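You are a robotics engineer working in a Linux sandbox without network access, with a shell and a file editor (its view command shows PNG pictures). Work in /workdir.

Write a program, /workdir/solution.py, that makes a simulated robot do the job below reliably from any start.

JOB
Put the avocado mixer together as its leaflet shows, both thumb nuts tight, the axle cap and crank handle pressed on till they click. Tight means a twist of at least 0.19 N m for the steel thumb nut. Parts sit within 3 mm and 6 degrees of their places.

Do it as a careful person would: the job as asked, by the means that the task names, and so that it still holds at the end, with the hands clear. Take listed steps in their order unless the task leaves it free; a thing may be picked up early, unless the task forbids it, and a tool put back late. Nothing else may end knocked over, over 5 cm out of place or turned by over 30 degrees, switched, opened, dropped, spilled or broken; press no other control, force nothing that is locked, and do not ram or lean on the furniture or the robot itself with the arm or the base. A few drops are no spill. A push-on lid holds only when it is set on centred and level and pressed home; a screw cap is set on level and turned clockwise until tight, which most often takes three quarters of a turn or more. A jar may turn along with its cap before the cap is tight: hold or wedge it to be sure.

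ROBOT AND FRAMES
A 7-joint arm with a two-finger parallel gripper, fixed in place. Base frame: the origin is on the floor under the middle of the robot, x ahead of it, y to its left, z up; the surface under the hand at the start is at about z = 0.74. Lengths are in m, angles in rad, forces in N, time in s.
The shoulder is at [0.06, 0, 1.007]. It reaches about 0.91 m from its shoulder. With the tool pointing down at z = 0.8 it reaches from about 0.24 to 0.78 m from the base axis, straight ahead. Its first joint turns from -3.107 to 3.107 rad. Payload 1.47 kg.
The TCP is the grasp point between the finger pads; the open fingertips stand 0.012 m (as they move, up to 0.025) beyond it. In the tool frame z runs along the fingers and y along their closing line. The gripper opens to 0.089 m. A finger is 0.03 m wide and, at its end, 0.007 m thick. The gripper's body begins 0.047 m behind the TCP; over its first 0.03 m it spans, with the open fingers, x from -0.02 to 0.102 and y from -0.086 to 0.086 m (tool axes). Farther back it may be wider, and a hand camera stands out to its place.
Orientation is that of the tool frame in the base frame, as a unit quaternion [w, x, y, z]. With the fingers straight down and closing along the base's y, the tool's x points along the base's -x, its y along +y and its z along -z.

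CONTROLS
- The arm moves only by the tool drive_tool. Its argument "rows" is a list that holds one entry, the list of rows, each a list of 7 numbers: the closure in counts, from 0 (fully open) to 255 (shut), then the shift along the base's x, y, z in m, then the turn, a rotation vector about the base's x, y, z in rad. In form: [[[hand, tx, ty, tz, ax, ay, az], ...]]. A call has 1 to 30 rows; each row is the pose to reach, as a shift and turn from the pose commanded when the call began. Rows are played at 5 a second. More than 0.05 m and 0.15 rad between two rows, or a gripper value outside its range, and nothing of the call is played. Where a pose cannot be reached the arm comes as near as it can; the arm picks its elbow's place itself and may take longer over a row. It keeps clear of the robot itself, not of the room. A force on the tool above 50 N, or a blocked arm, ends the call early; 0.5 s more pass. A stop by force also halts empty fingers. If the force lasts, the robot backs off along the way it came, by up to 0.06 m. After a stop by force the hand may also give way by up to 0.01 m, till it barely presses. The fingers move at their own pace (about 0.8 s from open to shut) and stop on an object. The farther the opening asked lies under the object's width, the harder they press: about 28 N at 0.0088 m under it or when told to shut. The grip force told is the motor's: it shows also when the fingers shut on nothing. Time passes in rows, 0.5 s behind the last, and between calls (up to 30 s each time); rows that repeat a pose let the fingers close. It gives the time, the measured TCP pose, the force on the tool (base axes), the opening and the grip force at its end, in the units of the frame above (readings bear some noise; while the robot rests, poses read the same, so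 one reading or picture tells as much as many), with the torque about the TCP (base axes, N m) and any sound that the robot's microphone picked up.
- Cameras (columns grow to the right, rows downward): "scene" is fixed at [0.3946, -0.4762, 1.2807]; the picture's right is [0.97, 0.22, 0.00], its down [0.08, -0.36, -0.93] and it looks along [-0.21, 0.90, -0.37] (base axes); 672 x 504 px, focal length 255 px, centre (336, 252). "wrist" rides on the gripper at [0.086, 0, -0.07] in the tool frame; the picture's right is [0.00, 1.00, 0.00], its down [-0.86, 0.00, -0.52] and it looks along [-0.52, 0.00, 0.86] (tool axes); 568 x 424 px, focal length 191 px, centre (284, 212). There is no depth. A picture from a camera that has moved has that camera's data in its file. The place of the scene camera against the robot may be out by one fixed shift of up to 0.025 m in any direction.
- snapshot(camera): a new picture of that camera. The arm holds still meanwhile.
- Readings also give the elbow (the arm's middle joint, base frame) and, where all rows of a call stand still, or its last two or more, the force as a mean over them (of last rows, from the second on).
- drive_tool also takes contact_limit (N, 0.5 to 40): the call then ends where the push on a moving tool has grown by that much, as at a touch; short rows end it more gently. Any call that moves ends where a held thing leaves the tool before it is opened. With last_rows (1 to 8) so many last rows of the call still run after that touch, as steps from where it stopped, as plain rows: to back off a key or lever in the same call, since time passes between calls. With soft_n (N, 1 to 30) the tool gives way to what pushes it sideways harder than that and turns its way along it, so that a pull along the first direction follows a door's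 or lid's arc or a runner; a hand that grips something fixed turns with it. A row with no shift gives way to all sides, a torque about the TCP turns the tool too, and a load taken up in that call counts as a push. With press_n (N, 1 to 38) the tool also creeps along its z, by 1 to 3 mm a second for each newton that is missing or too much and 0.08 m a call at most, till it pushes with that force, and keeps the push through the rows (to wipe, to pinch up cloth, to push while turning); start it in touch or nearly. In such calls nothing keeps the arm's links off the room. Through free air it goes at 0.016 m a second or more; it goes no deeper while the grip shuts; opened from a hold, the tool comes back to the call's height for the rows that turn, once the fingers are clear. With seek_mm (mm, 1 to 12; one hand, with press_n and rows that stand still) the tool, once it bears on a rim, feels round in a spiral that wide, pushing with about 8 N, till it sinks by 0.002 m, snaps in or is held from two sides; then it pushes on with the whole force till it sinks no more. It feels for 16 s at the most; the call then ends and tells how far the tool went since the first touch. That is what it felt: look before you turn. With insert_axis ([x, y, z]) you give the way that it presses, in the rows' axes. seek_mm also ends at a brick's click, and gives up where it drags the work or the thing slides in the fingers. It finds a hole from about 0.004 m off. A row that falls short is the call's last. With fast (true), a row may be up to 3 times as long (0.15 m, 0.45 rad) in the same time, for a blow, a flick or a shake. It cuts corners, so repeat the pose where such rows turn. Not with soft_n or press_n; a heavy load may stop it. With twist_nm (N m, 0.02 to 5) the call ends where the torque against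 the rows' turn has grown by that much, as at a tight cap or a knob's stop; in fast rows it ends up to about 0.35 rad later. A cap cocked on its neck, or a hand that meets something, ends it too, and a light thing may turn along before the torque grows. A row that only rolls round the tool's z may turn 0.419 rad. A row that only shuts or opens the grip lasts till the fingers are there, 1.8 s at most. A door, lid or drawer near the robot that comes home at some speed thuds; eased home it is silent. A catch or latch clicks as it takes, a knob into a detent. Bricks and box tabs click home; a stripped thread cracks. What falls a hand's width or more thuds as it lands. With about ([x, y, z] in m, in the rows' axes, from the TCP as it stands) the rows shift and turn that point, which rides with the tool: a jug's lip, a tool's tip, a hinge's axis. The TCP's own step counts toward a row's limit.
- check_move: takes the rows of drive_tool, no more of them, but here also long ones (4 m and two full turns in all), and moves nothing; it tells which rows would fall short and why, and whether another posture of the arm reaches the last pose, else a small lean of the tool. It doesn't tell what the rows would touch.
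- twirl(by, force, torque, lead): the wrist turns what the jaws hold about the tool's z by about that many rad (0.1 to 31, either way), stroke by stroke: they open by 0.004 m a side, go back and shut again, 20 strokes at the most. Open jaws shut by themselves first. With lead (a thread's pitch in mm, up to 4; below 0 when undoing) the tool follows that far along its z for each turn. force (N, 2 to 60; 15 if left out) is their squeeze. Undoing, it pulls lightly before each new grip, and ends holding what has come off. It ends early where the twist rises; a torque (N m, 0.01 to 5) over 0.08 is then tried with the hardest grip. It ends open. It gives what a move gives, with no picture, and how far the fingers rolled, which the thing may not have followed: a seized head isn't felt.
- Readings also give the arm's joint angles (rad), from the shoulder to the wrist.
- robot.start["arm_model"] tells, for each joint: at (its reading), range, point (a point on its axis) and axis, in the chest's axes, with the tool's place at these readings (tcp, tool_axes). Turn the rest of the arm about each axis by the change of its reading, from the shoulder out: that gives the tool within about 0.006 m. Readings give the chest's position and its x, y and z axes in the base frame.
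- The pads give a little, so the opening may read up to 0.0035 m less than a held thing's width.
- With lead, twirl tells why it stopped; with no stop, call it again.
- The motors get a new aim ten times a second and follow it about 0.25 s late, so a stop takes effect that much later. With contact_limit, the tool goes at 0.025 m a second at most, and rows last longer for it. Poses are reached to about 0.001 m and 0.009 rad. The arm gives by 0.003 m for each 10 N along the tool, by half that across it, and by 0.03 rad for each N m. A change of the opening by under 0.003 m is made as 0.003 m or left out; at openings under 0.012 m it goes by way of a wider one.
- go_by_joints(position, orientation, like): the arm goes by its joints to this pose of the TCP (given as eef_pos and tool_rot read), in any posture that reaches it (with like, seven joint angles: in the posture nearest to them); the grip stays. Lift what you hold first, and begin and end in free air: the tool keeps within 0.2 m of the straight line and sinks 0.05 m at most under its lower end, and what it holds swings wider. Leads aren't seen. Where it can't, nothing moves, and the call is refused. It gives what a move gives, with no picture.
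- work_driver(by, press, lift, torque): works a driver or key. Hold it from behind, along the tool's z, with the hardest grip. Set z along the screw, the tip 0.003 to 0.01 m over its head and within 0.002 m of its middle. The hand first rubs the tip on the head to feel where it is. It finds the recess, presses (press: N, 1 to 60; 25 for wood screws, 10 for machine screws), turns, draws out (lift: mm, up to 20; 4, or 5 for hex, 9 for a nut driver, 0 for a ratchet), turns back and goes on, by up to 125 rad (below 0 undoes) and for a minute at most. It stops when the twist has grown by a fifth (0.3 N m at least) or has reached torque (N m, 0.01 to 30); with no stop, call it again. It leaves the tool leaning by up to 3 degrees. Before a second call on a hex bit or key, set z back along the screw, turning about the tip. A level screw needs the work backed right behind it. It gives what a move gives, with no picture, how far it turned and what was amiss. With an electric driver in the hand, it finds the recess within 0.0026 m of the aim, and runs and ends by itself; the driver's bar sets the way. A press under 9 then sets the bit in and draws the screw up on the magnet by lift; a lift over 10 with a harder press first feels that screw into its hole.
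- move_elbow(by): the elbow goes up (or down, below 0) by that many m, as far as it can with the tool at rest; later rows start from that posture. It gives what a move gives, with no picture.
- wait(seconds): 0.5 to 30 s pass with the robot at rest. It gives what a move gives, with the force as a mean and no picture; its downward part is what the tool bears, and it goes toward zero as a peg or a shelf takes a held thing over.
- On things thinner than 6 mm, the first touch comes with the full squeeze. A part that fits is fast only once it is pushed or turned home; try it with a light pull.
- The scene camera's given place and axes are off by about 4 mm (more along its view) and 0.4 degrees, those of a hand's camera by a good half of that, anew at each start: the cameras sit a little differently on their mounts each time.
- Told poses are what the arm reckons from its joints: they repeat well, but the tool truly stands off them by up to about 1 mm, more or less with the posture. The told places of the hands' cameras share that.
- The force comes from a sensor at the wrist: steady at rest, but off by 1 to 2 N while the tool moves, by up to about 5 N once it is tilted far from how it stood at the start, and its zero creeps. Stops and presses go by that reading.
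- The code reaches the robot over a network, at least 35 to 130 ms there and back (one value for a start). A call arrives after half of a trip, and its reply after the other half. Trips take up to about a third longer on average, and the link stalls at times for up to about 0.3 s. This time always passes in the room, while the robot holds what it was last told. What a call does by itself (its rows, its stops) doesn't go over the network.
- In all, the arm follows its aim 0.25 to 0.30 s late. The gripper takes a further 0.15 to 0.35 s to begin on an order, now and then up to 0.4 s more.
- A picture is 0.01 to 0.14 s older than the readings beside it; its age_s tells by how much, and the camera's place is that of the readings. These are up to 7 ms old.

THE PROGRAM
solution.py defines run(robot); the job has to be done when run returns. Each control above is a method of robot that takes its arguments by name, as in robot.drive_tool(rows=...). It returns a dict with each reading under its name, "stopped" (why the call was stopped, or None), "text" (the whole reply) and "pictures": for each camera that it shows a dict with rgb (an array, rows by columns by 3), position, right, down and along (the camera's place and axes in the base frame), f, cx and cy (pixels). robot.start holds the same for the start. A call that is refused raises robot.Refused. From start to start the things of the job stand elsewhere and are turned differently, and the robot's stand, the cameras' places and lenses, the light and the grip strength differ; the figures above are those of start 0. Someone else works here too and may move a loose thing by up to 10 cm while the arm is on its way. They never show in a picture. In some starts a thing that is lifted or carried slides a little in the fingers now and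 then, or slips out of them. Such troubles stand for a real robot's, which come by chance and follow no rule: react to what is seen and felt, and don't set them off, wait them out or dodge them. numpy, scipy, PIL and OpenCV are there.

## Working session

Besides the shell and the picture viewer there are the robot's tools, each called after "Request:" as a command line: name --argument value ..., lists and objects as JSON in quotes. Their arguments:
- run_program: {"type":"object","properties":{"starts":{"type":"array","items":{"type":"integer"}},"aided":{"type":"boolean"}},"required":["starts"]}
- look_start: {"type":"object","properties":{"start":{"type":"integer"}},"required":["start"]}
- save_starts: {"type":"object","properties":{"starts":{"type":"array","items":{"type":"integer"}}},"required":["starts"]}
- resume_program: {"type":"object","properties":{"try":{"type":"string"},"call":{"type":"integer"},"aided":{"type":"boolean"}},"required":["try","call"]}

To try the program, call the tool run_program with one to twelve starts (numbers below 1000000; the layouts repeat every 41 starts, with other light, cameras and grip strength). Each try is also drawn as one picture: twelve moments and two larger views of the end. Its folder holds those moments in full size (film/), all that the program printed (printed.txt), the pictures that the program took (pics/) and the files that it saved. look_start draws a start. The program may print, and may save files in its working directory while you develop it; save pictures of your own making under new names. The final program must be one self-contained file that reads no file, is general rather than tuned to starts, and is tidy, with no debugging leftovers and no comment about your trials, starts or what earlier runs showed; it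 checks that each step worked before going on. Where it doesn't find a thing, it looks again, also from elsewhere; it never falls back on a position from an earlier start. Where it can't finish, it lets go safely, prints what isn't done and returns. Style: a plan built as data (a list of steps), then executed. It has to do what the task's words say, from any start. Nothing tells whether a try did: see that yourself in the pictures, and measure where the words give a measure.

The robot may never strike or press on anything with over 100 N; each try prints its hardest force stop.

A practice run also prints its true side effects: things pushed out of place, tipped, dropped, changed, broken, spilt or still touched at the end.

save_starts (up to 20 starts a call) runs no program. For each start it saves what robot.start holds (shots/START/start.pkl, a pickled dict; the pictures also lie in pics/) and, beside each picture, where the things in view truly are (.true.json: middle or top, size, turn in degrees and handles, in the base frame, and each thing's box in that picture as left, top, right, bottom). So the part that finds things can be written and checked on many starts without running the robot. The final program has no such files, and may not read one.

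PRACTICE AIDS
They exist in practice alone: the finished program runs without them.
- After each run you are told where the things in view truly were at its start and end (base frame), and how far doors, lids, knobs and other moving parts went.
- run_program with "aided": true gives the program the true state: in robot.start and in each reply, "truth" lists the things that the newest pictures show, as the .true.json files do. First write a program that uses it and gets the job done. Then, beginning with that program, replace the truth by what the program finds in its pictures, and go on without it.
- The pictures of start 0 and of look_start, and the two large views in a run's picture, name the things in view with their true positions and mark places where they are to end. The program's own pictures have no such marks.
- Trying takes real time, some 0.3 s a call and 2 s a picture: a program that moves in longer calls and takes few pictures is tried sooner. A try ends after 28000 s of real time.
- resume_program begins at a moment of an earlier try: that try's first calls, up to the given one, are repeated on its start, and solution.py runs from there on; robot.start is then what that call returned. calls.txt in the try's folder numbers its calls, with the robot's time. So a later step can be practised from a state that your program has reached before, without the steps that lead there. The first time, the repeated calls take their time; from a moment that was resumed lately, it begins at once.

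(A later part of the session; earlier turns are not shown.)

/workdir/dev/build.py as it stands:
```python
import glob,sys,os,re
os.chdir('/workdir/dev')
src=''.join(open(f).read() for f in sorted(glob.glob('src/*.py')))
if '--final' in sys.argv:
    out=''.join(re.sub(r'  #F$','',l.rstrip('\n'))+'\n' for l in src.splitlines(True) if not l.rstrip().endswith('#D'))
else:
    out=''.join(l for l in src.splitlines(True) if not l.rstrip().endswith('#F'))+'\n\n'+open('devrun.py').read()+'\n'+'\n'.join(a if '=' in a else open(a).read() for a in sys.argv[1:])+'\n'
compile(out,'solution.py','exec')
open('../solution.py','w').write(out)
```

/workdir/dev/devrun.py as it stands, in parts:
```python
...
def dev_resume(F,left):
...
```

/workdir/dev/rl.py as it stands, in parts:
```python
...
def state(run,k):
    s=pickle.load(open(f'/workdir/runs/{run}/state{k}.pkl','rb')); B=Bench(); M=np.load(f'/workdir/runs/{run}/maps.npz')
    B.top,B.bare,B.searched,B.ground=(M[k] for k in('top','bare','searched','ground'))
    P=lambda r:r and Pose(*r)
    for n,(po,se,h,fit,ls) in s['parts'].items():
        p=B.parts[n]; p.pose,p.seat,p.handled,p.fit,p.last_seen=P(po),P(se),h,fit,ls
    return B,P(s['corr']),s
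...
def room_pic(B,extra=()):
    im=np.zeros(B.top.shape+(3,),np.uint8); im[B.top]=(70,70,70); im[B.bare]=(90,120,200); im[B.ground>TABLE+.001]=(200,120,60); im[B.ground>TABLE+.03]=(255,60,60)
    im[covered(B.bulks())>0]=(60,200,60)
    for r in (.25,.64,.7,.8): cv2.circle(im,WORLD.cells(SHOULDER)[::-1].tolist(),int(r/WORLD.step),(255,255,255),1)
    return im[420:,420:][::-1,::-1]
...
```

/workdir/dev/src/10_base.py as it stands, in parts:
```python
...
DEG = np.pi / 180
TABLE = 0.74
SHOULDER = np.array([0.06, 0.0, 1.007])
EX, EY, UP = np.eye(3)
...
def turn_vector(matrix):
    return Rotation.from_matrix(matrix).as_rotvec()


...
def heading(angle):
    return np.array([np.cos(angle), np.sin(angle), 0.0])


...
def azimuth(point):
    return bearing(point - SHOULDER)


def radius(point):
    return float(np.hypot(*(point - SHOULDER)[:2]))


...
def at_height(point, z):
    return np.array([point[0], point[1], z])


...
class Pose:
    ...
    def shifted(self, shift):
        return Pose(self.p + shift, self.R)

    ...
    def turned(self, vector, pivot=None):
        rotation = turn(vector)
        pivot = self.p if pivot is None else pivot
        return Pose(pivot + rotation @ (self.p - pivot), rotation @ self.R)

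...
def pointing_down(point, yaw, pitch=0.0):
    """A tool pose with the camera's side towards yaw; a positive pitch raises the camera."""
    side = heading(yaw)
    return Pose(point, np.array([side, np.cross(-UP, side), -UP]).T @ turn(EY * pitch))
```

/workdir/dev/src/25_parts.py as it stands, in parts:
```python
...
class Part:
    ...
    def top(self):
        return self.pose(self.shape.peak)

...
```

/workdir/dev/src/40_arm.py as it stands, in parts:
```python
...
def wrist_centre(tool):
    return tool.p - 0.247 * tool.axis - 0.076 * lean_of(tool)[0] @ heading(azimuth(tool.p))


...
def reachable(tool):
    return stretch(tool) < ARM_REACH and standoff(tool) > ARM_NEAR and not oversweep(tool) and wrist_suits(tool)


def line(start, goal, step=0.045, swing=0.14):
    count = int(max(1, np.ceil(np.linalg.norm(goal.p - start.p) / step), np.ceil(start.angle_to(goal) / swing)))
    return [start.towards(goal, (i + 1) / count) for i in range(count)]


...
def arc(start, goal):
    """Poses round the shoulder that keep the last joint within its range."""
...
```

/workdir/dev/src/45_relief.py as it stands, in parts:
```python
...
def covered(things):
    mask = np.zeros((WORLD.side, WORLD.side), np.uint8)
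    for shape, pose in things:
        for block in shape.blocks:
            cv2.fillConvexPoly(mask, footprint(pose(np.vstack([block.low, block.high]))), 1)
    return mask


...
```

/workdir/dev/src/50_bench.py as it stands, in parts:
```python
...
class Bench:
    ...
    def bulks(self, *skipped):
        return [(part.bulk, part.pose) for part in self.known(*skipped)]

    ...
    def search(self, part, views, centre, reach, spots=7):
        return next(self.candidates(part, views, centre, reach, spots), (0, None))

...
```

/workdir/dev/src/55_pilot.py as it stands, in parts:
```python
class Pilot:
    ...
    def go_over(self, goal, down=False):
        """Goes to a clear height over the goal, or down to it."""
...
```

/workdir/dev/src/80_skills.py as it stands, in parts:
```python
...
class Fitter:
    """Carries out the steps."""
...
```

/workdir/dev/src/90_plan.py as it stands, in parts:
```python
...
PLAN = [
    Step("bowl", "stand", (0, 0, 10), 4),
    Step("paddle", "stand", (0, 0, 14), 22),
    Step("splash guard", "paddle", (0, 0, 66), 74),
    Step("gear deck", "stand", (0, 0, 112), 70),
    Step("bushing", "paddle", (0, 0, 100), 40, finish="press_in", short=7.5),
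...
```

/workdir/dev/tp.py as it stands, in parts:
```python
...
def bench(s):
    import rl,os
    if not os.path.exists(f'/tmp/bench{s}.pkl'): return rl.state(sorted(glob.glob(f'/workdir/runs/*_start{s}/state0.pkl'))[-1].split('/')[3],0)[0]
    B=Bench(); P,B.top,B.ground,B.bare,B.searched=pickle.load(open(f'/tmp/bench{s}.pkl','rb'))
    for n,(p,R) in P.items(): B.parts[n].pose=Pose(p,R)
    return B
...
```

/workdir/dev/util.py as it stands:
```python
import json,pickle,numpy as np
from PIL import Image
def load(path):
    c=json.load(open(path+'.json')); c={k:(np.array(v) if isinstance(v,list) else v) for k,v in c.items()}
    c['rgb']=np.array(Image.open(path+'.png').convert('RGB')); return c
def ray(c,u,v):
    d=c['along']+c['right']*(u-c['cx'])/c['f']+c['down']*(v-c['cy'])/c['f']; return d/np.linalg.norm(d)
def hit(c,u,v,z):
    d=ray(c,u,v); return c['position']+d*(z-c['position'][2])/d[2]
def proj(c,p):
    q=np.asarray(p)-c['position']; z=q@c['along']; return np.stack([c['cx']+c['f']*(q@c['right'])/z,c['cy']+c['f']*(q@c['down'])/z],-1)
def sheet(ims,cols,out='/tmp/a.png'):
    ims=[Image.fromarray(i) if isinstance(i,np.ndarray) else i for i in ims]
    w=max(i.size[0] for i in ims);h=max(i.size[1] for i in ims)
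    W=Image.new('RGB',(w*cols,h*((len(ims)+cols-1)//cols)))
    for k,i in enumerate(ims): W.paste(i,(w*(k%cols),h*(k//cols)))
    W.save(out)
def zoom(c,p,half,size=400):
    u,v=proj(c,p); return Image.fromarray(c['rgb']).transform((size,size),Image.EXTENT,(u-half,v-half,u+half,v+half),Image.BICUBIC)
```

Request:
run_program --starts '[1,2,4,7,8,9,10,11,12,16,18]' --aided true

```text
start 1: the program ran to its end; ended at 1568 s after 880 calls; force stops 0; side effects: none; picture: runs/028_start1/film.png
truly, at the start (base frame, m): mixer stand middle [0.644, 0.439, 0.831], turned -97.0 degrees; mixer bowl middle [0.461, 0.562, 0.778], turned 47.0 degrees; splash guard middle [0.754, 0.16, 0.751], turned -43.0 degrees; mashing paddle middle [0.291, 0.442, 0.82], turned -45.0 degrees; gear deck middle [0.538, 0.249, 0.756], turned -36.0 degrees; top plate middle [0.454, 0.2, 0.758], turned -56.0 degrees; short axle middle [0.608, 0.077, 0.772], turned -48.0 degrees; crank axle middle [0.64, 0.042, 0.791], turned -48.0 degrees; brass bushing middle [0.594, 0.024, 0.749], turned 138.0 degrees; small gear middle [0.208, 0.338, 0.75], turned -107.0 degrees; double gear middle [0.298, 0.546, 0.758], turned 64.0 degrees; drive gear middle [0.15, 0.466, 0.758], turned -179.0 degrees; spacer sleeve middle [0.652, -0.02, 0.759], turned -43.0 degrees; spacer sleeve middle [0.6, -0.053, 0.759], turned -142.0 degrees; crank arm middle [0.254, 0.263, 0.755], turned -60.0 degrees; steel thumb nut middle [0.374, 0.152, 0.747], turned -92.0 degrees
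truly, at the end (base frame, m): mixer stand middle [0.54, 0.392, 0.831], turned -53.0 degrees; mixer bowl middle [0.54, 0.391, 0.788], turned -50.0 degrees; splash guard middle [0.54, 0.392, 0.831], turned -27.0 degrees; mashing paddle middle [0.54, 0.391, 0.824], turned -55.0 degrees; gear deck middle [0.541, 0.391, 0.858], turned -53.0 degrees; top plate middle [0.54, 0.392, 0.905], turned -53.0 degrees; double gear middle [0.56, 0.366, 0.882], turned -19.0 degrees; drive gear middle [0.579, 0.341, 0.882], turned 127.0 degrees; spacer sleeve middle [0.601, 0.312, 0.883], turned -79.0 degrees; spacer sleeve middle [0.48, 0.471, 0.883], turned -90.0 degrees; crank arm middle [0.562, 0.363, 0.928], turned 126.0 degrees; steel thumb nut middle [0.601, 0.312, 0.914], turned 170.0 degrees; steel thumb nut middle [0.48, 0.471, 0.914], turned -156.0 degrees; crank handle middle [0.546, 0.385, 0.951], turned -61.0 degrees; plate rest middle [0.484, 0.22, 0.747], turned -56.0 degrees; peg board middle [0.295, 0.398, 0.754], turned -45.0 degrees
[first nut c478]   TROUBLE it slipped out of the fingers
[first nut c498]   TROUBLE it has been moved
[first nut c522]   TROUBLE it slipped out of the fingers
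t=1568 calls=880 cpu=101 mem=273M
The mixer is put together.

start 2: the program ran to its end; ended at 1398 s after 808 calls; force stops 0; side effects: none; picture: runs/028_start2/film.png
truly, at the start (base frame, m): mixer stand middle [0.46, 0.435, 0.831], turned -46.0 degrees; mixer bowl middle [0.518, 0.66, 0.778], turned 71.0 degrees; splash guard middle [0.633, 0.279, 0.751], turned -45.0 degrees; mashing paddle middle [0.184, 0.548, 0.82], turned -45.0 degrees; gear deck middle [0.406, 0.329, 0.761], turned -41.0 degrees; top plate middle [0.357, 0.273, 0.758], turned -41.0 degrees; short axle middle [0.527, 0.221, 0.772], turned -26.0 degrees; crank axle middle [0.57, 0.2, 0.791], turned -26.0 degrees; brass bushing middle [0.708, 0.08, 0.749], turned -151.0 degrees; small gear middle [0.217, 0.69, 0.75], turned 158.0 degrees; double gear middle [0.131, 0.421, 0.758], turned -111.0 degrees; drive gear middle [0.287, 0.418, 0.757], turned 84.0 degrees; spacer sleeve middle [0.607, 0.04, 0.759], turned -81.0 degrees; spacer sleeve middle [0.742, 0.177, 0.759], turned -132.0 degrees; crank arm middle [0.049, 0.574, 0.749], turned -174.0 degrees; steel thumb nut middle [0.359, 0.178, 0.747], turned -60.0 degrees
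truly, at the end (base frame, m): mixer stand middle [0.46, 0.435, 0.831], turned -46.0 degrees; mixer bowl middle [0.46, 0.435, 0.788], turned -166.0 degrees; splash guard middle [0.46, 0.436, 0.831], turned -31.0 degrees; gear deck middle [0.46, 0.436, 0.858], turned -46.0 degrees; top plate middle [0.46, 0.435, 0.905], turned -46.0 degrees; double gear middle [0.482, 0.413, 0.882], turned 155.0 degrees; drive gear middle [0.504, 0.39, 0.882], turned -47.0 degrees; crank arm middle [0.485, 0.409, 0.928], turned 133.0 degrees; steel thumb nut middle [0.39, 0.507, 0.914], turned -45.0 degrees; steel thumb nut middle [0.53, 0.364, 0.914], turned -96.0 degrees; axle cap middle [0.503, 0.39, 0.943], turned 0.0 degrees; crank handle middle [0.466, 0.428, 0.952], turned -60.0 degrees; plate rest middle [0.381, 0.3, 0.747], turned -41.0 degrees; axle holder middle [0.548, 0.21, 0.748], turned -26.0 degrees; peg board middle [0.189, 0.504, 0.754], turned -45.0 degrees
[first nut c390]   TROUBLE it slipped out of the fingers
[handle c716]   TROUBLE it slipped out of the fingers
t=1398 calls=808 cpu=90 mem=272M
The mixer is put together.

start 4: the program ran to its end; ended at 1389 s after 823 calls; force stops 0; side effects: none; picture: runs/028_start4/film.png
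truly, at the start (base frame, m): mixer stand middle [0.596, 0.408, 0.831], turned -129.0 degrees; mixer bowl middle [0.519, 0.596, 0.778], turned -86.0 degrees; splash guard middle [0.797, 0.124, 0.751], turned 159.0 degrees; mashing paddle middle [0.266, 0.458, 0.82], turned -50.0 degrees; gear deck middle [0.462, 0.061, 0.746], turned 139.0 degrees; top plate middle [0.429, 0.221, 0.758], turned -43.0 degrees; crank axle middle [0.671, 0.18, 0.791], turned -55.0 degrees; brass bushing middle [0.37, 0.18, 0.749], turned 166.0 degrees; small gear middle [0.187, 0.416, 0.76], turned 31.0 degrees; double gear middle [0.367, 0.383, 0.768], turned -131.0 degrees; drive gear middle [0.3, 0.322, 0.768], turned 27.0 degrees; spacer sleeve middle [0.734, -0.014, 0.759], turned 124.0 degrees; spacer sleeve middle [0.606, 0.094, 0.759], turned 63.0 degrees; crank arm middle [0.14, 0.38, 0.755], turned 126.0 degrees; steel thumb nut middle [0.733, 0.258, 0.747], turned -167.0 degrees; steel thumb nut middle [0.594, 0.044, 0.747], turned -117.0 degrees
truly, at the end (base frame, m): mixer stand middle [0.542, 0.39, 0.831], turned -64.0 degrees; mixer bowl middle [0.542, 0.391, 0.788], turned 122.0 degrees; splash guard middle [0.542, 0.391, 0.831], turned -173.0 degrees; mashing paddle middle [0.542, 0.391, 0.824], turned -60.0 degrees; gear deck middle [0.542, 0.391, 0.858], turned -63.0 degrees; top plate middle [0.542, 0.39, 0.905], turned -64.0 degrees; double gear middle [0.556, 0.362, 0.882], turned -105.0 degrees; drive gear middle [0.57, 0.334, 0.882], turned -3.0 degrees; spacer sleeve middle [0.497, 0.48, 0.883], turned 91.0 degrees; crank arm middle [0.557, 0.357, 0.928], turned 118.0 degrees; steel thumb nut middle [0.587, 0.301, 0.914], turned -90.0 degrees; steel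 thumb nut middle [0.497, 0.48, 0.914], turned -89.0 degrees; axle cap middle [0.569, 0.334, 0.943], turned 60.0 degrees; crank handle middle [0.545, 0.381, 0.952], turned -76.0 degrees; plate rest middle [0.454, 0.247, 0.747], turned -43.0 degrees; peg board middle [0.267, 0.413, 0.754], turned -50.0 degrees
t=1389 calls=823 cpu=90 mem=291M
The mixer is put together.

start 7: the program ran to its end; ended at 1137 s after 673 calls; force stops 0; side effects: none; picture: runs/028_start7/film.png
truly, at the start (base frame, m): mixer stand middle [0.531, 0.373, 0.831], turned -45.0 degrees; mixer bowl middle [0.438, 0.62, 0.778], turned -95.0 degrees; splash guard middle [0.676, 0.192, 0.751], turned -49.0 degrees; mashing paddle middle [0.235, 0.489, 0.82], turned -44.0 degrees; gear deck middle [0.464, 0.242, 0.761], turned -48.0 degrees; top plate middle [0.409, 0.192, 0.758], turned -48.0 degrees; short axle middle [0.567, 0.102, 0.772], turned -11.0 degrees; crank axle middle [0.614, 0.093, 0.791], turned -11.0 degrees; brass bushing middle [0.542, 0.02, 0.749], turned 13.0 degrees; small gear middle [0.388, 0.477, 0.75], turned -55.0 degrees; double gear middle [0.338, 0.382, 0.759], turned 69.0 degrees; drive gear middle [0.272, 0.572, 0.758], turned -113.0 degrees; spacer sleeve middle [0.591, -0.006, 0.759], turned 0.0 degrees; spacer sleeve middle [0.838, 0.073, 0.759], turned 158.0 degrees; crank arm middle [0.177, 0.379, 0.755], turned 128.0 degrees; steel thumb nut middle [0.728, 0.085, 0.747], turned 153.0 degrees
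truly, at the end (base frame, m): mixer stand middle [0.531, 0.373, 0.831], turned -45.0 degrees; mixer bowl middle [0.532, 0.373, 0.788], turned 146.0 degrees; splash guard middle [0.531, 0.373, 0.831], turned -14.0 degrees; gear deck middle [0.531, 0.373, 0.858], turned -45.0 degrees; top plate middle [0.531, 0.373, 0.905], turned -45.0 degrees; double gear middle [0.554, 0.351, 0.882], turned -6.0 degrees; drive gear middle [0.576, 0.328, 0.882], turned -164.0 degrees; crank arm middle [0.556, 0.347, 0.928], turned 134.0 degrees; steel thumb nut middle [0.461, 0.444, 0.914], turned -175.0 degrees; steel thumb nut middle [0.602, 0.302, 0.914], turned 56.0 degrees; axle cap middle [0.574, 0.329, 0.943], turned 74.0 degrees; crank handle middle [0.537, 0.367, 0.952], turned -29.0 degrees; plate rest middle [0.436, 0.216, 0.747], turned -48.0 degrees; axle holder middle [0.59, 0.098, 0.748], turned -11.0 degrees; peg board middle [0.24, 0.445, 0.754], turned -44.0 degrees
t=1136 calls=673 cpu=68 mem=287M
The mixer is put together.

start 8: the program ran to its end; ended at 1348 s after 809 calls; force stops 0; side effects: none; picture: runs/028_start8/film.png
truly, at the start (base frame, m): mixer stand middle [0.516, 0.315, 0.831], turned -47.0 degrees; mixer bowl middle [0.543, 0.578, 0.778], turned -29.0 degrees; splash guard middle [0.65, 0.163, 0.751], turned -49.0 degrees; mashing paddle middle [0.22, 0.442, 0.82], turned -45.0 degrees; gear deck middle [0.317, 0.141, 0.746], turned -47.0 degrees; top plate middle [0.374, 0.193, 0.758], turned -42.0 degrees; short axle middle [0.551, 0.078, 0.772], turned -17.0 degrees; crank axle middle [0.597, 0.064, 0.791], turned -17.0 degrees; brass bushing middle [0.708, 0.068, 0.749], turned -73.0 degrees; small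 gear middle [0.192, 0.27, 0.75], turned 68.0 degrees; double gear middle [0.352, 0.615, 0.758], turned -53.0 degrees; drive gear middle [0.289, 0.486, 0.758], turned -25.0 degrees; spacer sleeve middle [0.527, 0.022, 0.759], turned 103.0 degrees; spacer sleeve middle [0.745, -0.005, 0.759], turned 58.0 degrees; crank arm middle [0.132, 0.354, 0.749], turned 153.0 degrees; steel thumb nut middle [0.582, -0.092, 0.747], turned -97.0 degrees
truly, at the end (base frame, m): mixer stand middle [0.516, 0.316, 0.831], turned -47.0 degrees; mixer bowl middle [0.515, 0.315, 0.788], turned 178.0 degrees; splash guard middle [0.515, 0.316, 0.831], turned 10.0 degrees; mashing paddle middle [0.516, 0.315, 0.824], turned -48.0 degrees; gear deck middle [0.516, 0.316, 0.858], turned -47.0 degrees; top plate middle [0.516, 0.316, 0.905], turned -47.0 degrees; brass bushing middle [0.516, 0.316, 0.863], turned -59.0 degrees; double gear middle [0.538, 0.293, 0.882], turned -135.0 degrees; drive gear middle [0.56, 0.269, 0.882], turned -104.0 degrees; spacer sleeve middle [0.447, 0.389, 0.883], turned -139.0 degrees; crank arm middle [0.539, 0.288, 0.928], turned 136.0 degrees; steel thumb nut middle [0.585, 0.243, 0.914], turned -95.0 degrees; steel thumb nut middle [0.447, 0.388, 0.914], turned -139.0 degrees; axle cap middle [0.558, 0.27, 0.943], turned -148.0 degrees; crank handle middle [0.519, 0.306, 0.952], turned -73.0 degrees; plate rest middle [0.399, 0.219, 0.747], turned -42.0 degrees
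[splash guard c87]   TROUBLE it slipped out of the fingers
[splash guard c99]   TROUBLE it slipped out of the fingers
[double gear c265]   TROUBLE it slipped out of the fingers
t=1348 calls=809 cpu=83 mem=287M
The mixer is put together.

start 9: the program ran to its end; ended at 1354 s after 841 calls; force stops 0; side effects: none; picture: runs/028_start9/film.png
truly, at the start (base frame, m): mixer stand middle [0.415, 0.411, 0.831], turned -48.0 degrees; mixer bowl middle [0.307, 0.642, 0.778], turned 18.0 degrees; splash guard middle [0.538, 0.236, 0.751], turned -142.0 degrees; mashing paddle middle [0.114, 0.548, 0.82], turned -45.0 degrees; gear deck middle [0.295, 0.341, 0.761], turned -45.0 degrees; top plate middle [0.243, 0.288, 0.758], turned -45.0 degrees; short axle middle [0.408, 0.194, 0.772], turned -42.0 degrees; crank axle middle [0.444, 0.162, 0.791], turned -42.0 degrees; brass bushing middle [0.141, 0.281, 0.749], turned 168.0 degrees; small gear middle [0.143, 0.411, 0.76], turned -14.0 degrees; double gear middle [0.054, 0.386, 0.758], turned -42.0 degrees; drive gear middle [0.142, 0.666, 0.758], turned 170.0 degrees; spacer sleeve middle [0.606, 0.307, 0.759], turned 66.0 degrees; spacer sleeve middle [0.41, 0.06, 0.759], turned 104.0 degrees; crank arm middle [0.004, 0.482, 0.755], turned 111.0 degrees; steel thumb nut middle [0.477, -0.016, 0.747], turned 64.0 degrees
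truly, at the end (base frame, m): mixer stand middle [0.415, 0.411, 0.831], turned -48.0 degrees; mixer bowl middle [0.416, 0.41, 0.788], turned 59.0 degrees; splash guard middle [0.416, 0.41, 0.831], turned -129.0 degrees; gear deck middle [0.415, 0.41, 0.858], turned -48.0 degrees; top plate middle [0.415, 0.411, 0.905], turned -48.0 degrees; brass bushing middle [0.416, 0.41, 0.863], turned 136.0 degrees; double gear middle [0.437, 0.387, 0.882], turned -29.0 degrees; drive gear middle [0.458, 0.363, 0.882], turned 132.0 degrees; crank arm middle [0.438, 0.383, 0.928], turned 134.0 degrees; steel thumb nut middle [0.482, 0.337, 0.914], turned 1.0 degrees; steel thumb nut middle [0.348, 0.485, 0.914], turned 17.0 degrees; axle cap middle [0.456, 0.364, 0.943], turned -40.0 degrees; crank handle middle [0.419, 0.403, 0.951], turned -67.0 degrees; axle holder middle [0.426, 0.178, 0.748], turned -42.0 degrees; plate rest middle [0.268, 0.314, 0.747], turned -45.0 degrees
t=1354 calls=841 cpu=71 mem=272M
The mixer is put together.

start 10: the program ran to its end; ended at 1249 s after 712 calls; force stops 0; side effects: none; picture: runs/028_start10/film.png
truly, at the start (base frame, m): mixer stand middle [0.552, 0.486, 0.831], turned -46.0 degrees; mixer bowl middle [0.423, 0.629, 0.778], turned -134.0 degrees; splash guard middle [0.724, 0.305, 0.751], turned -164.0 degrees; mashing paddle middle [0.219, 0.626, 0.82], turned -37.0 degrees; gear deck middle [0.446, 0.4, 0.761], turned -30.0 degrees; top plate middle [0.409, 0.335, 0.758], turned -30.0 degrees; short axle middle [0.503, 0.194, 0.772], turned -16.0 degrees; crank axle middle [0.55, 0.18, 0.791], turned -16.0 degrees; brass bushing middle [0.645, 0.199, 0.749], turned 127.0 degrees; small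 gear middle [0.345, 0.292, 0.75], turned 42.0 degrees; double gear middle [0.32, 0.551, 0.768], turned -123.0 degrees; drive gear middle [0.232, 0.327, 0.758], turned -78.0 degrees; spacer sleeve middle [0.755, 0.161, 0.759], turned 16.0 degrees; spacer sleeve middle [0.632, 0.045, 0.759], turned 105.0 degrees; crank arm middle [0.181, 0.451, 0.755], turned 167.0 degrees; steel thumb nut middle [0.593, 0.117, 0.747], turned -1.0 degrees
truly, at the end (base frame, m): mixer stand middle [0.507, 0.455, 0.831], turned -41.0 degrees; mixer bowl middle [0.507, 0.456, 0.788], turned -97.0 degrees; splash guard middle [0.507, 0.456, 0.831], turned -165.0 degrees; gear deck middle [0.507, 0.455, 0.858], turned -41.0 degrees; top plate middle [0.507, 0.455, 0.905], turned -41.0 degrees; double gear middle [0.531, 0.435, 0.882], turned 160.0 degrees; drive gear middle [0.555, 0.413, 0.882], turned -103.0 degrees; spacer sleeve middle [0.431, 0.521, 0.883], turned 56.0 degrees; crank arm middle [0.535, 0.432, 0.928], turned 135.0 degrees; steel thumb nut middle [0.583, 0.39, 0.914], turned -70.0 degrees; steel thumb nut middle [0.431, 0.52, 0.914], turned 114.0 degrees; axle cap middle [0.553, 0.414, 0.943], turned 49.0 degrees; crank handle middle [0.515, 0.451, 0.952], turned 146.0 degrees; plate rest middle [0.415, 0.361, 0.747], turned -35.0 degrees; axle holder middle [0.527, 0.188, 0.748], turned -18.0 degrees
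t=1249 calls=712 cpu=80 mem=276M
The mixer is put together.

start 11: the program ran to its end; ended at 1526 s after 922 calls; force stops 0; side effects: none; picture: runs/028_start11/film.png
truly, at the start (base frame, m): mixer stand middle [0.582, 0.463, 0.831], turned -162.0 degrees; mixer bowl middle [0.384, 0.615, 0.778], turned 128.0 degrees; splash guard middle [0.739, 0.204, 0.751], turned 51.0 degrees; mashing paddle middle [0.255, 0.477, 0.82], turned -45.0 degrees; gear deck middle [0.445, 0.272, 0.761], turned -44.0 degrees; top plate middle [0.394, 0.219, 0.758], turned -44.0 degrees; short axle middle [0.593, 0.118, 0.772], turned -37.0 degrees; crank axle middle [0.632, 0.09, 0.791], turned -37.0 degrees; brass bushing middle [0.707, -0.036, 0.749], turned 7.0 degrees; small gear middle [0.279, 0.534, 0.749], turned 130.0 degrees; double gear middle [0.165, 0.378, 0.758], turned 175.0 degrees; drive gear middle [0.226, 0.315, 0.758], turned -24.0 degrees; spacer sleeve middle [0.475, 0.026, 0.759], turned -4.0 degrees; spacer sleeve middle [0.42, 0.082, 0.759], turned 170.0 degrees; crank arm middle [0.364, 0.456, 0.759], turned 9.0 degrees; steel thumb nut middle [0.872, 0.147, 0.747], turned -146.0 degrees
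truly, at the end (base frame, m): mixer stand middle [0.527, 0.365, 0.831], turned 157.0 degrees; mixer bowl middle [0.527, 0.364, 0.788], turned 67.0 degrees; splash guard middle [0.527, 0.365, 0.831], turned 66.0 degrees; mashing paddle middle [0.527, 0.364, 0.824], turned -21.0 degrees; gear deck middle [0.527, 0.364, 0.858], turned -23.0 degrees; top plate middle [0.526, 0.365, 0.905], turned -23.0 degrees; small gear middle [0.527, 0.364, 0.882], turned 39.0 degrees; double gear middle [0.556, 0.352, 0.882], turned 108.0 degrees; drive gear middle [0.585, 0.34, 0.882], turned -80.0 degrees; spacer sleeve middle [0.435, 0.404, 0.883], turned 48.0 degrees; spacer sleeve middle [0.619, 0.326, 0.883], turned 163.0 degrees; crank arm middle [0.559, 0.347, 0.928], turned 164.0 degrees; steel thumb nut middle [0.619, 0.326, 0.914], turned 167.0 degrees; steel thumb nut middle [0.435, 0.404, 0.914], turned -97.0 degrees; axle cap middle [0.584, 0.341, 0.943], turned 71.0 degrees; crank handle middle [0.533, 0.355, 0.952], turned 157.0 degrees
[first nut c539]   TROUBLE it slipped out of the fingers
[second nut c632]   TROUBLE it slipped out of the fingers
t=1526 calls=922 cpu=89 mem=291M
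The mixer is put together.

start 12: the program ran to its end; ended at 248 s after 122 calls; force stops 0; side effects: none; picture: runs/028_start12/film.png
truly, at the start (base frame, m): mixer stand middle [0.462, 0.34, 0.831], turned -48.0 degrees; mixer bowl middle [0.514, 0.575, 0.778], turned 43.0 degrees; splash guard middle [0.635, 0.219, 0.751], turned 129.0 degrees; mashing paddle middle [0.184, 0.477, 0.82], turned -45.0 degrees; gear deck middle [0.387, 0.26, 0.761], turned -45.0 degrees; top plate middle [0.335, 0.208, 0.758], turned -45.0 degrees; short axle middle [0.531, 0.128, 0.772], turned -32.0 degrees; crank axle middle [0.572, 0.102, 0.791], turned -32.0 degrees; brass bushing middle [0.194, 0.247, 0.749], turned 16.0 degrees; small gear middle [0.43, 0.528, 0.75], turned -76.0 degrees; double gear middle [0.363, 0.573, 0.758], turned -136.0 degrees; drive gear middle [0.297, 0.15, 0.758], turned -59.0 degrees; spacer sleeve middle [0.444, 0.06, 0.759], turned -13.0 degrees; spacer sleeve middle [0.474, 0.034, 0.759], turned -102.0 degrees; crank arm middle [0.153, 0.324, 0.755], turned 34.0 degrees; steel thumb nut middle [0.49, 0.086, 0.747], turned -145.0 degrees
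truly, at the end (base frame, m): mixer stand middle [0.462, 0.34, 0.831], turned -48.0 degrees; mixer bowl middle [0.461, 0.341, 0.788], turned -81.0 degrees; splash guard middle [0.462, 0.341, 0.831], turned 155.0 degrees; mashing paddle middle [0.461, 0.341, 0.824], turned -48.0 degrees; gear deck middle [0.387, 0.26, 0.761], turned -45.0 degrees; top plate middle [0.335, 0.208, 0.758], turned -45.0 degrees; short axle middle [0.531, 0.128, 0.772], turned -32.0 degrees; crank axle middle [0.572, 0.102, 0.791], turned -32.0 degrees; brass bushing middle [0.194, 0.247, 0.749], turned 16.0 degrees; small gear middle [0.43, 0.528, 0.75], turned -76.0 degrees; double gear middle [0.363, 0.573, 0.758], turned -136.0 degrees; drive gear middle [0.297, 0.15, 0.758], turned -59.0 degrees; spacer sleeve middle [0.444, 0.06, 0.759], turned -13.0 degrees; spacer sleeve middle [0.474, 0.034, 0.759], turned -102.0 degrees; crank arm middle [0.153, 0.324, 0.755], turned 34.0 degrees; steel thumb nut middle [0.49, 0.086, 0.747], turned -145.0 degrees
[gear deck c99]   TROUBLE there is no way to take it to its place
[gear deck c104]   TROUBLE there is no way to take it to its place
[gear deck c109]   TROUBLE there is no way to take it to its place
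[gear deck c114]   TROUBLE there is no way to take it to its place
[gear deck c119]   TROUBLE there is no way to take it to its place
t=248 calls=122 cpu=65 mem=290M
Stopped at the gear deck: there is no way to take it to its place. Not fitted: gear deck, bushing, short axle, crank axle, small gear, double gear, drive gear, first sleeve, second sleeve, top plate, first nut, second nut, crank arm, handle, cap.

start 16: the program ran to its end; ended at 695 s after 364 calls; force stops 0; side effects: none; picture: runs/028_start16/film.png
truly, at the start (base frame, m): mixer stand middle [0.064, 0.594, 0.831], turned 78.0 degrees; mixer bowl middle [-0.113, 0.739, 0.778], turned -108.0 degrees; splash guard middle [0.241, 0.527, 0.751], turned 8.0 degrees; mashing paddle middle [-0.207, 0.418, 0.82], turned 0.0 degrees; gear deck middle [0.08, 0.412, 0.761], turned -3.0 degrees; top plate middle [0.075, 0.338, 0.758], turned -3.0 degrees; short axle middle [0.248, 0.376, 0.772], turned -2.0 degrees; crank axle middle [0.296, 0.374, 0.791], turned -2.0 degrees; brass bushing middle [0.427, 0.325, 0.749], turned -78.0 degrees; double gear middle [-0.197, 0.28, 0.758], turned 63.0 degrees; drive gear middle [-0.183, 0.608, 0.758], turned 161.0 degrees; spacer sleeve middle [0.422, 0.547, 0.759], turned -38.0 degrees; spacer sleeve middle [0.424, 0.269, 0.759], turned -152.0 degrees; crank arm middle [-0.074, 0.524, 0.755], turned -72.0 degrees; steel thumb nut middle [0.234, 0.322, 0.747], turned 148.0 degrees; steel thumb nut middle [0.404, 0.385, 0.747], turned 145.0 degrees
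truly, at the end (base frame, m): mixer stand middle [0.068, 0.571, 0.831], turned 53.0 degrees; mixer bowl middle [0.067, 0.571, 0.788], turned 139.0 degrees; splash guard middle [0.067, 0.572, 0.831], turned 16.0 degrees; mashing paddle middle [0.067, 0.571, 0.824], turned -126.0 degrees; gear deck middle [0.067, 0.571, 0.858], turned -127.0 degrees; top plate middle [0.075, 0.338, 0.758], turned -3.0 degrees; short axle middle [0.048, 0.546, 0.88], turned 68.0 degrees; crank axle middle [0.028, 0.52, 0.899], turned -69.0 degrees; brass bushing middle [0.067, 0.571, 0.863], turned -56.0 degrees; small gear middle [0.067, 0.571, 0.883], turned 116.0 degrees; double gear middle [-0.197, 0.28, 0.758], turned 63.0 degrees; drive gear middle [-0.183, 0.608, 0.758], turned 161.0 degrees; spacer sleeve middle [0.422, 0.547, 0.759], turned -38.0 degrees; spacer sleeve middle [0.424, 0.269, 0.759], turned -152.0 degrees; crank arm middle [-0.074, 0.524, 0.755], turned -72.0 degrees; steel thumb nut middle [0.234, 0.322, 0.747], turned 148.0 degrees
[double gear c310]   TROUBLE the fingers met something on their way down
[double gear c324]   TROUBLE the fingers met something on their way down
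[double gear c337]   TROUBLE the fingers met something on their way down
[double gear c349]   TROUBLE the fingers met something on their way down
[double gear c360]   TROUBLE the arm did not get there
t=695 calls=364 cpu=70 mem=273M
Stopped at the double gear: the arm did not get there. Not fitted: double gear, drive gear, first sleeve, second sleeve, top plate, first nut, second nut, crank arm, handle, cap.

start 18: the program ran to its end; ended at 1198 s after 698 calls; force stops 0; side effects: none; picture: runs/028_start18/film.png
truly, at the start (base frame, m): mixer stand middle [0.469, 0.417, 0.831], turned -45.0 degrees; mixer bowl middle [0.363, 0.64, 0.778], turned -17.0 degrees; splash guard middle [0.665, 0.267, 0.751], turned -59.0 degrees; mashing paddle middle [0.17, 0.531, 0.82], turned -55.0 degrees; gear deck middle [0.381, 0.342, 0.761], turned -44.0 degrees; top plate middle [0.33, 0.289, 0.758], turned -44.0 degrees; short axle middle [0.562, 0.196, 0.772], turned -38.0 degrees; crank axle middle [0.6, 0.166, 0.791], turned -38.0 degrees; brass bushing middle [0.653, 0.1, 0.749], turned 36.0 degrees; small gear middle [0.215, 0.329, 0.75], turned 8.0 degrees; double gear middle [0.481, 0.546, 0.758], turned -143.0 degrees; drive gear middle [0.587, 0.458, 0.758], turned 146.0 degrees; spacer sleeve middle [0.297, 0.244, 0.759], turned 33.0 degrees; spacer sleeve middle [0.678, 0.057, 0.759], turned -27.0 degrees; crank arm middle [0.257, 0.709, 0.755], turned 44.0 degrees; steel thumb nut middle [0.745, 0.179, 0.747], turned -41.0 degrees
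truly, at the end (base frame, m): mixer stand middle [0.468, 0.417, 0.831], turned -45.0 degrees; mixer bowl middle [0.468, 0.417, 0.788], turned 43.0 degrees; splash guard middle [0.467, 0.417, 0.831], turned -44.0 degrees; mashing paddle middle [0.468, 0.417, 0.824], turned -46.0 degrees; gear deck middle [0.468, 0.417, 0.858], turned -45.0 degrees; top plate middle [0.468, 0.417, 0.905], turned -45.0 degrees; double gear middle [0.49, 0.394, 0.882], turned 79.0 degrees; drive gear middle [0.513, 0.372, 0.882], turned 75.0 degrees; spacer sleeve middle [0.398, 0.488, 0.883], turned 48.0 degrees; crank arm middle [0.492, 0.39, 0.928], turned 136.0 degrees; steel thumb nut middle [0.398, 0.488, 0.914], turned -10.0 degrees; steel thumb nut middle [0.539, 0.346, 0.914], turned 112.0 degrees; axle cap middle [0.511, 0.373, 0.943], turned 31.0 degrees; crank handle middle [0.473, 0.409, 0.952], turned 124.0 degrees; plate rest middle [0.355, 0.315, 0.747], turned -44.0 degrees; axle holder middle [0.581, 0.181, 0.748], turned -38.0 degrees
[None c41]   TROUBLE it has been moved
t=1198 calls=698 cpu=81 mem=295M
The mixer is put together.
```

```bash
cd /workdir/dev; awk '/== 3 gear deck/,0' /workdir/runs/028_start12/log.txt | cut -c1-170 | head -12; awk '/== 8 double gear/,0' /workdir/runs/028_start16/log.txt | cut -c1-220 | head -44; cat > v12.py <<'EOF'
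from rl import *
B,corr,s=state('028_start12',3); a=room_pic(B)
B,corr,s=state('028_start16',8); im=np.zeros(B.top.shape+(3,),np.uint8); im[B.top]=(70,70,70); im[B.bare]=(90,120,200); im[B.ground>TABLE+.001]=(200,120,60); im[B.ground>TABLE+.03]=(255,60,60); im[covered(B.bulks())>0]=(60,200,60); b=im[200:761,420:][::-1,::-1]
cv2.imwrite('/tmp/w.png',np.hstack([a,b])[...,::-1])
EOF
python v12.py
```

```text
== 3 gear deck call 95 t=180 cpu=33
pulls 0 []
   search gear deck 0.50
   located c99 p35 [0.386 0.261 0.761] r 0.42 fit 0.63 ERR [-0.8  0.6 -0. ] tilt 0/0 dyaw 0.2
   plan gear deck 7 inf
   plan gear deck 31 inf
   plan gear deck 13 inf
  TROUBLE there is no way to take it to its place
pulls 0 []
   search gear deck 0.49
   located c104 p37 [0.386 0.261 0.761] r 0.42 fit 0.64 ERR [-0.7  1.  -0. ] tilt 0/0 dyaw 0.3
   plan gear deck 7 inf
== 8 double gear call 298 t=541 cpu=57
     >> 302 out of reach, approached as far as the arm can row 1
   search double gear 0.46
   located c303 p78 [-0.197  0.28   0.758] r 0.38 fit 0.54 ERR [-0.1  0.5  0.2] tilt 0/0
   plan double gear 7 5.0 pitch 24 16 [ 0.   0.  32.8] roll 64 -39
     >> 304 out of reach, approached as far as the arm can row 5 (row 5: the arm would meet the robot's body; short by 0.006 m and 0.035 rad)
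   NOTE posture [ 3.1 -0.3 -1.1  2.8 -0.2  0.5 -0.9]
     >> 308 out of reach, approached as far as the arm can row 1
   there? 0.68 of 0.68, fit 0.54 [-0.8  0.   0. ]
     >> 310 out of reach, approached as far as the arm can row 13 (row 13: the arm would meet the robot's body; short by 0.006 m and 0.0 rad)
  TROUBLE the fingers met something on their way down
     >> 313 out of reach, approached as far as the arm can row 1
     >> 316 out of reach, approached as far as the arm can row 1
   search double gear 0.47
   located c317 p81 [-0.197  0.28   0.758] r 0.38 fit 0.55 ERR [-0.2  0.4  0.3] tilt 0/0
   plan double gear 7 5.0 pitch -24 16 [ 0.   0.  32.8] roll -71 -38
     >> 318 out of reach, approached as far as the arm can row 6 (row 6: the arm would meet the robot's body; short by 0.007 m and 0.035 rad)
   NOTE posture [ 2.8 -0.1 -0.8  2.6  0.2  0.7  0.7]
     >> 322 out of reach, approached as far as the arm can row 1
   there? 0.64 of 0.64, fit 0.55 [ 0.  -0.8  0. ]
     >> 324 out of reach, approached as far as the arm can row 7 (row 7: the arm would meet the robot's body; short by 0.004 m and 0.0 rad)
  TROUBLE the fingers met something on their way down
     >> 327 out of reach, approached as far as the arm can row 1
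     >> 330 out of reach, approached as far as the arm can row 1
   search double gear 0.46
   located c331 p84 [-0.197  0.281  0.758] r 0.38 fit 0.53 ERR [-0.2  0.5  0.3] tilt 0/0
   plan double gear 7 5.1 pitch 24 16 [ 0.   0.  32.8] roll 94 -39
     >> 332 out of reach, approached as far as the arm can row 10 (row 10: the arm would meet the robot's body; short by 0.009 m and 0.087 rad)
   NOTE posture [ 3.  -0.1 -1.   2.6  0.4  0.7 -1.8]
   there? 0.66 of 0.66, fit 0.53 [-1.6  0.   0. ]
     >> 337 out of reach, approached as far as the arm can row 16 (row 16: the arm would meet the robot's body; short by 0.005 m and 0.0 rad)
  TROUBLE the fingers met something on their way down
     >> 342 out of reach, approached as far as the arm can row 1
   search double gear 0.47
   located c343 p87 [-0.197  0.281  0.758] r 0.38 fit 0.55 ERR [-0.4  0.5  0.2] tilt 0/0
   plan double gear 7 5.1 pitch -24 16 [ 0.   0.  32.8] roll -101 -38
     >> 344 out of reach, approached as far as the arm can row 8 (row 8: the arm would meet the robot's body; short by 0.007 m and 0.052 rad)
   NOTE posture [ 3.1 -0.2 -1.   2.7 -0.   0.6  1.2]
   there? 0.67 of 0.67, fit 0.55 [ 0.  -0.8  0. ]
     >> 349 out of reach, approached as far as the arm can row 22 (row 22: the arm would meet the robot's body; short by 0.005 m and 0.0 rad)
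  TROUBLE the fingers met something on their way down
     >> 352 out of reach, approached as far as the arm can row 1
     >> 355 out of reach, approached as far as the arm can row 1
   search double gear 0.45
```

View /tmp/w.png

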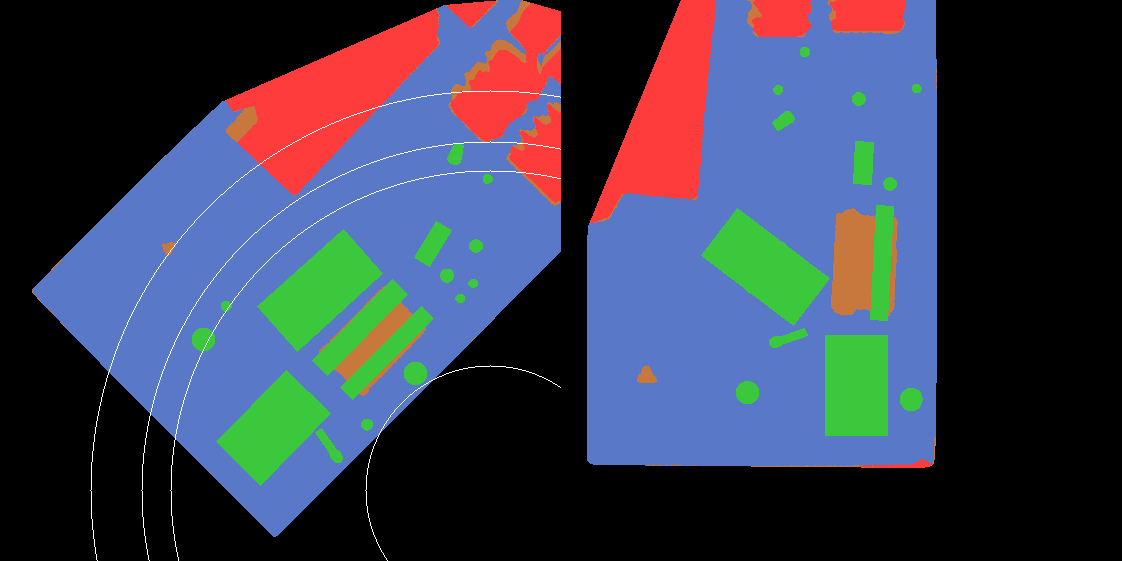

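```bash
cd /workdir/dev; cat x_scan.py; cat lay.py | head -20; python - <<'EOF'
import glob,json,numpy as np
for s in range(20):
    d=[t for f in glob.glob(f'/workdir/shots/{s}/pics/*scene.true.json') for t in (lambda d: d if isinstance(d,list) else d.get('things',d))(json.load(open(f)))]
    az=[np.degrees(np.arctan2(t['centre'][1],t['centre'][0]-.06)) for t in d]
    print(s,round(min(az)),round(max(az)),end=' | ')
EOF
```

```text
def run(robot):
    arm=Arm(robot)
    def rows(poses):
        s=arm.aim; return [[0,*map(float,p.p-s.p),*map(float,turn_vector(p.R@s.R.T))] for p in poses]
    arm.move(arm.aim.at(1.04)); arm.unwind(1.0)
    for sign in (1,-1):
      for r,z,roll in ((.42,1.04,90),(.42,1.04,-90),(.42,1.04,0),(.3,.9,0),(.35,.8,60),(.35,.8,-60),(.5,.85,0),(.6,1.04,0),(.42,1.15,0)):
        try:
            a0=sign*60*DEG
            arm.follow(arc(arm.aim,arm.aim.at(1.04))); arm.follow(arc(arm.aim,pointing_down(at_height(SHOULDER+r*heading(a0),max(z,1.0)),a0+roll*DEG))); arm.raise_elbow()
        except Exception as e: print('prep',e)
        az=np.arange(60,180,5)*sign*DEG
        P=[pointing_down(at_height(SHOULDER+r*heading(a),z),a+roll*DEG) for a in az]
        t=robot.check_move(rows=[rows(P)])['text']
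        m=re.search(r'row (\d+)',t)
        print(sign,r,z,roll,m and round(az[int(m.group(1))-1]/DEG),t[:130].replace('\n',' '))
import json,glob,numpy as np,cv2,sys
from util import sheet
ims=[]
for s in range(20):
    T={}
    for f in glob.glob(f'/workdir/shots/{s}/pics/*.true.json'):
        for t in json.load(open(f))['things']: T[(t['name'],tuple(t['centre']))]=t
    im=np.full((400,400,3),255,np.uint8); S=330
    P=lambda x,y:(int(130+(x-.06)*S*1.0),int(330-y*S))
    for r in (.6,.68): cv2.circle(im,P(.06,0),int(r*S),(200,200,200),1)
    cv2.circle(im,P(.06,0),4,(0,0,0),-1)
    col={'stand':(0,140,0),'deck':(0,200,0),'plate':(180,180,120),'bowl':(150,150,150),'guard':(100,200,255),'paddle':(255,0,255),'double':(230,200,0),'drive':(0,0,255),'crank arm':(0,0,0),'small':(255,0,0)}
    out=''
    for t in T.values():
        c=next((v for k,v in col.items() if k in t['name']),(120,80,40)); x,y,z=t['centre']; a=np.radians(t['yaw']); L,W=t['size'][:2]
        if abs(L-W)<.003: cv2.circle(im,P(x,y),max(1,int(L/2*S)),c,1)
        else: cv2.polylines(im,[np.array([P(x+i*L/2*np.cos(a)-j*W/2*np.sin(a),y+i*L/2*np.sin(a)+j*W/2*np.cos(a)) for i,j in((1,1),(1,-1),(-1,-1),(-1,1))])],True,c,1)
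        if 'stand' in t['name']:
            cv2.circle(im,P(x+.1*np.cos(a),y+.1*np.sin(a)),3,c,-1)
            out='%.2f %.2f %.2f'%tuple(np.hypot(x-.06+k*.1*np.cos(a),y+k*.1*np.sin(a)) for k in(-1,0,1))
0 1 102 | 1 -6 79 | 2 4 91 | 3 13 84 | 4 -1 78 | 5 -5 89 | 6 1 83 | 7 -1 73 | 8 -10 79 | 9 -2 97 | 10 4 76 | 11 -3 74 | 12 5 75 | 13 -7 75 | 14 12 98 | 15 -13 84 | 16 36 133 | 17 -3 75 | 18 5 78 | 19 -5 87 | 
```

```bash
cd /workdir/dev; cat > x_scan2.py <<'EOF'
def run(robot):
    F=Fitter(robot); left=list(PLAN); dev_resume(F,left); arm=F.arm
    def rows(poses):
        s=arm.aim; return [[arm.closure,*map(float,p.p-s.p),*map(float,turn_vector(p.R@s.R.T))] for p in poses]
    g=F.bench.parts['double gear']; c=g.pose((0,0,.033)); az=azimuth(c)
    F.pilot.go_over(pointing_down(at_height(SHOULDER+.45*heading(100*DEG),1.0),100*DEG),down=True)
    out=open('scan.txt','w')
    for lean in (0,12,24,34,45):
      for d in (range(0,360,45) if lean else [0]):
        res=[]
        for roll in (-135,-90,-45,0,45,90,135):
            t=pointing_down(c+UP*.02,az+roll*DEG).turned(np.cross(UP,heading(az+d*DEG))*lean*DEG,c)
            up=t.shifted(UP*.12); P=arc(arm.aim,up); P=P[::-1][::max(1,len(P)//10)][::-1]+line(up,t,.03)
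            txt=robot.check_move(rows=[rows(P)])['text']; m=re.search(r'short by ([\d.]+) m',txt)
            res.append(('ok ' if not m else ('B' if 'body' in txt else 'r')+'%-2d'%min(99,float(m.group(1))*1000))+('+' if reachable(t) else ' '))
            print(lean,d,roll,txt[:400].replace('\n',' '),file=out)
        w=wrist_centre(t); print(lean,d,'wrist az %.0f r %.2f'%(azimuth(w)/DEG,radius(w)),' '.join(res))
EOF
python build.py x_scan2.py
```

```text
(no output)
```

Request:
resume_program --try "028_start16" --call 298

```text
start 16: the program ran to its end; ended at 566 s after 232 calls; force stops 0; side effects: none; picture: runs/029_start16/film.png
truly, at the start (base frame, m): mixer stand middle [0.064, 0.594, 0.831], turned 78.0 degrees; mixer bowl middle [-0.113, 0.739, 0.778], turned -108.0 degrees; splash guard middle [0.241, 0.527, 0.751], turned 8.0 degrees; mashing paddle middle [-0.207, 0.418, 0.82], turned 0.0 degrees; gear deck middle [0.08, 0.412, 0.761], turned -3.0 degrees; top plate middle [0.075, 0.338, 0.758], turned -3.0 degrees; short axle middle [0.248, 0.376, 0.772], turned -2.0 degrees; crank axle middle [0.296, 0.374, 0.791], turned -2.0 degrees; brass bushing middle [0.427, 0.325, 0.749], turned -78.0 degrees; double gear middle [-0.197, 0.28, 0.758], turned 63.0 degrees; drive gear middle [-0.183, 0.608, 0.758], turned 161.0 degrees; spacer sleeve middle [0.422, 0.547, 0.759], turned -38.0 degrees; spacer sleeve middle [0.424, 0.269, 0.759], turned -152.0 degrees; crank arm middle [-0.074, 0.524, 0.755], turned -72.0 degrees; steel thumb nut middle [0.234, 0.322, 0.747], turned 148.0 degrees; steel thumb nut middle [0.404, 0.385, 0.747], turned 145.0 degrees
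truly, at the end (base frame, m): mixer stand middle [0.068, 0.571, 0.831], turned 53.0 degrees; mixer bowl middle [0.067, 0.571, 0.788], turned 139.0 degrees; splash guard middle [0.067, 0.572, 0.831], turned 16.0 degrees; mashing paddle middle [0.067, 0.571, 0.824], turned -126.0 degrees; gear deck middle [0.067, 0.571, 0.858], turned -127.0 degrees; top plate middle [0.075, 0.338, 0.758], turned -3.0 degrees; short axle middle [0.048, 0.546, 0.88], turned 68.0 degrees; crank axle middle [0.028, 0.52, 0.899], turned -69.0 degrees; brass bushing middle [0.067, 0.571, 0.863], turned -56.0 degrees; small gear middle [0.067, 0.571, 0.883], turned 116.0 degrees; double gear middle [-0.197, 0.28, 0.758], turned 63.0 degrees; drive gear middle [-0.183, 0.608, 0.758], turned 161.0 degrees; spacer sleeve middle [0.422, 0.547, 0.759], turned -38.0 degrees; spacer sleeve middle [0.424, 0.269, 0.759], turned -152.0 degrees; crank arm middle [-0.074, 0.524, 0.755], turned -72.0 degrees; steel thumb nut middle [0.234, 0.322, 0.747], turned 148.0 degrees
0 0 wrist az 133 r 0.31 B12  B13  B25  B23  B21  B15  B12 
12 0 wrist az 133 r 0.36 B14  B13  B11  B24  B11  B14  B11 
12 45 wrist az 139 r 0.35 B6   B6   B9   B35  B22  B7   B22 
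12 90 wrist az 143 r 0.31 B6   B6   B10  B12  B22  B13  B20 
12 135 wrist az 141 r 0.27 B18  B10  B22  B9   B17  B7   B15 
12 180 wrist az 133 r 0.25 B21  B7   B11  B36  B9   B13  B5  
12 225 wrist az 124 r 0.27 B8   B7   B8   B12  B20  B14  B18 
12 270 wrist az 122 r 0.31 B10  B30  B30  B30  B30  B29  B28 
12 315 wrist az 126 r 0.35 B20  B12  B21  B24  B21  B14  B12 
24 0 wrist az 133 r 0.42 B15  B25  B16  B11  B16  B25  B15 
24 45 wrist az 144 r 0.39 B14  B27  B18  B10  B18  B20  B10 
24 90 wrist az 152 r 0.32 B12  B9   B9   B10  B9   B19  B3  
24 135 wrist az 150 r 0.24 B20  B9   B9   B29  B9   B7   B10 
24 180 wrist az 133 r 0.20 B20  B26  B7   B28  B7   B25  B13 
24 225 wrist az 115 r 0.24 B6 + B11+ B9 + B9 + B8 + B7 + B7  
24 270 wrist az 113 r 0.32 B20+ B20+ B19+ B20+ B16+ B20+ B19 
24 315 wrist az 121 r 0.39 B19  B25  B9   B28  B17  B19  B19 
34 0 wrist az 133 r 0.47 ok   ok   ok   ok   ok   ok   ok  
34 45 wrist az 147 r 0.43 B20  B21  B8   B21  B8   B13  B10 
34 90 wrist az 158 r 0.34 B20  B12  B8   B8   B8   B6   B18 
34 135 wrist az 158 r 0.23 B10  B12  B8   B12  B8   B6   B14 
34 180 wrist az 133 r 0.17 B17  B12  B14  B22  B7   B11  B5  
34 225 wrist az 107 r 0.23 B6   B27  B27  B30  B29  B27  B4  
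34 270 wrist az 107 r 0.34 B20+ B20+ B6 + B5 + B4 + B30+ r21 
34 315 wrist az 118 r 0.43 ok   ok   ok   ok   ok   ok   ok  
45 0 wrist az 133 r 0.52 ok   ok   ok   ok   ok   ok   ok  
45 45 wrist az 150 r 0.47 B5   B21  ok   ok   ok   ok   ok  
45 90 wrist az 164 r 0.36 B7   B23  B15  B22  B14  B12  B5  
45 135 wrist az 166 r 0.22 B21  B22  B7   B11  B7   B11  B9  
45 180 wrist az 133 r 0.14 B25  B21  B6   B20  B13  B11  B17 
45 225 wrist az 99 r 0.22 B12  B11  B11  B12  B15  r27  B15 
45 270 wrist az 101 r 0.36 ok + ok + ok + ok + ok + ok + r8  
45 315 wrist az 115 r 0.47 ok + ok + ok + ok + ok + ok + ok
```

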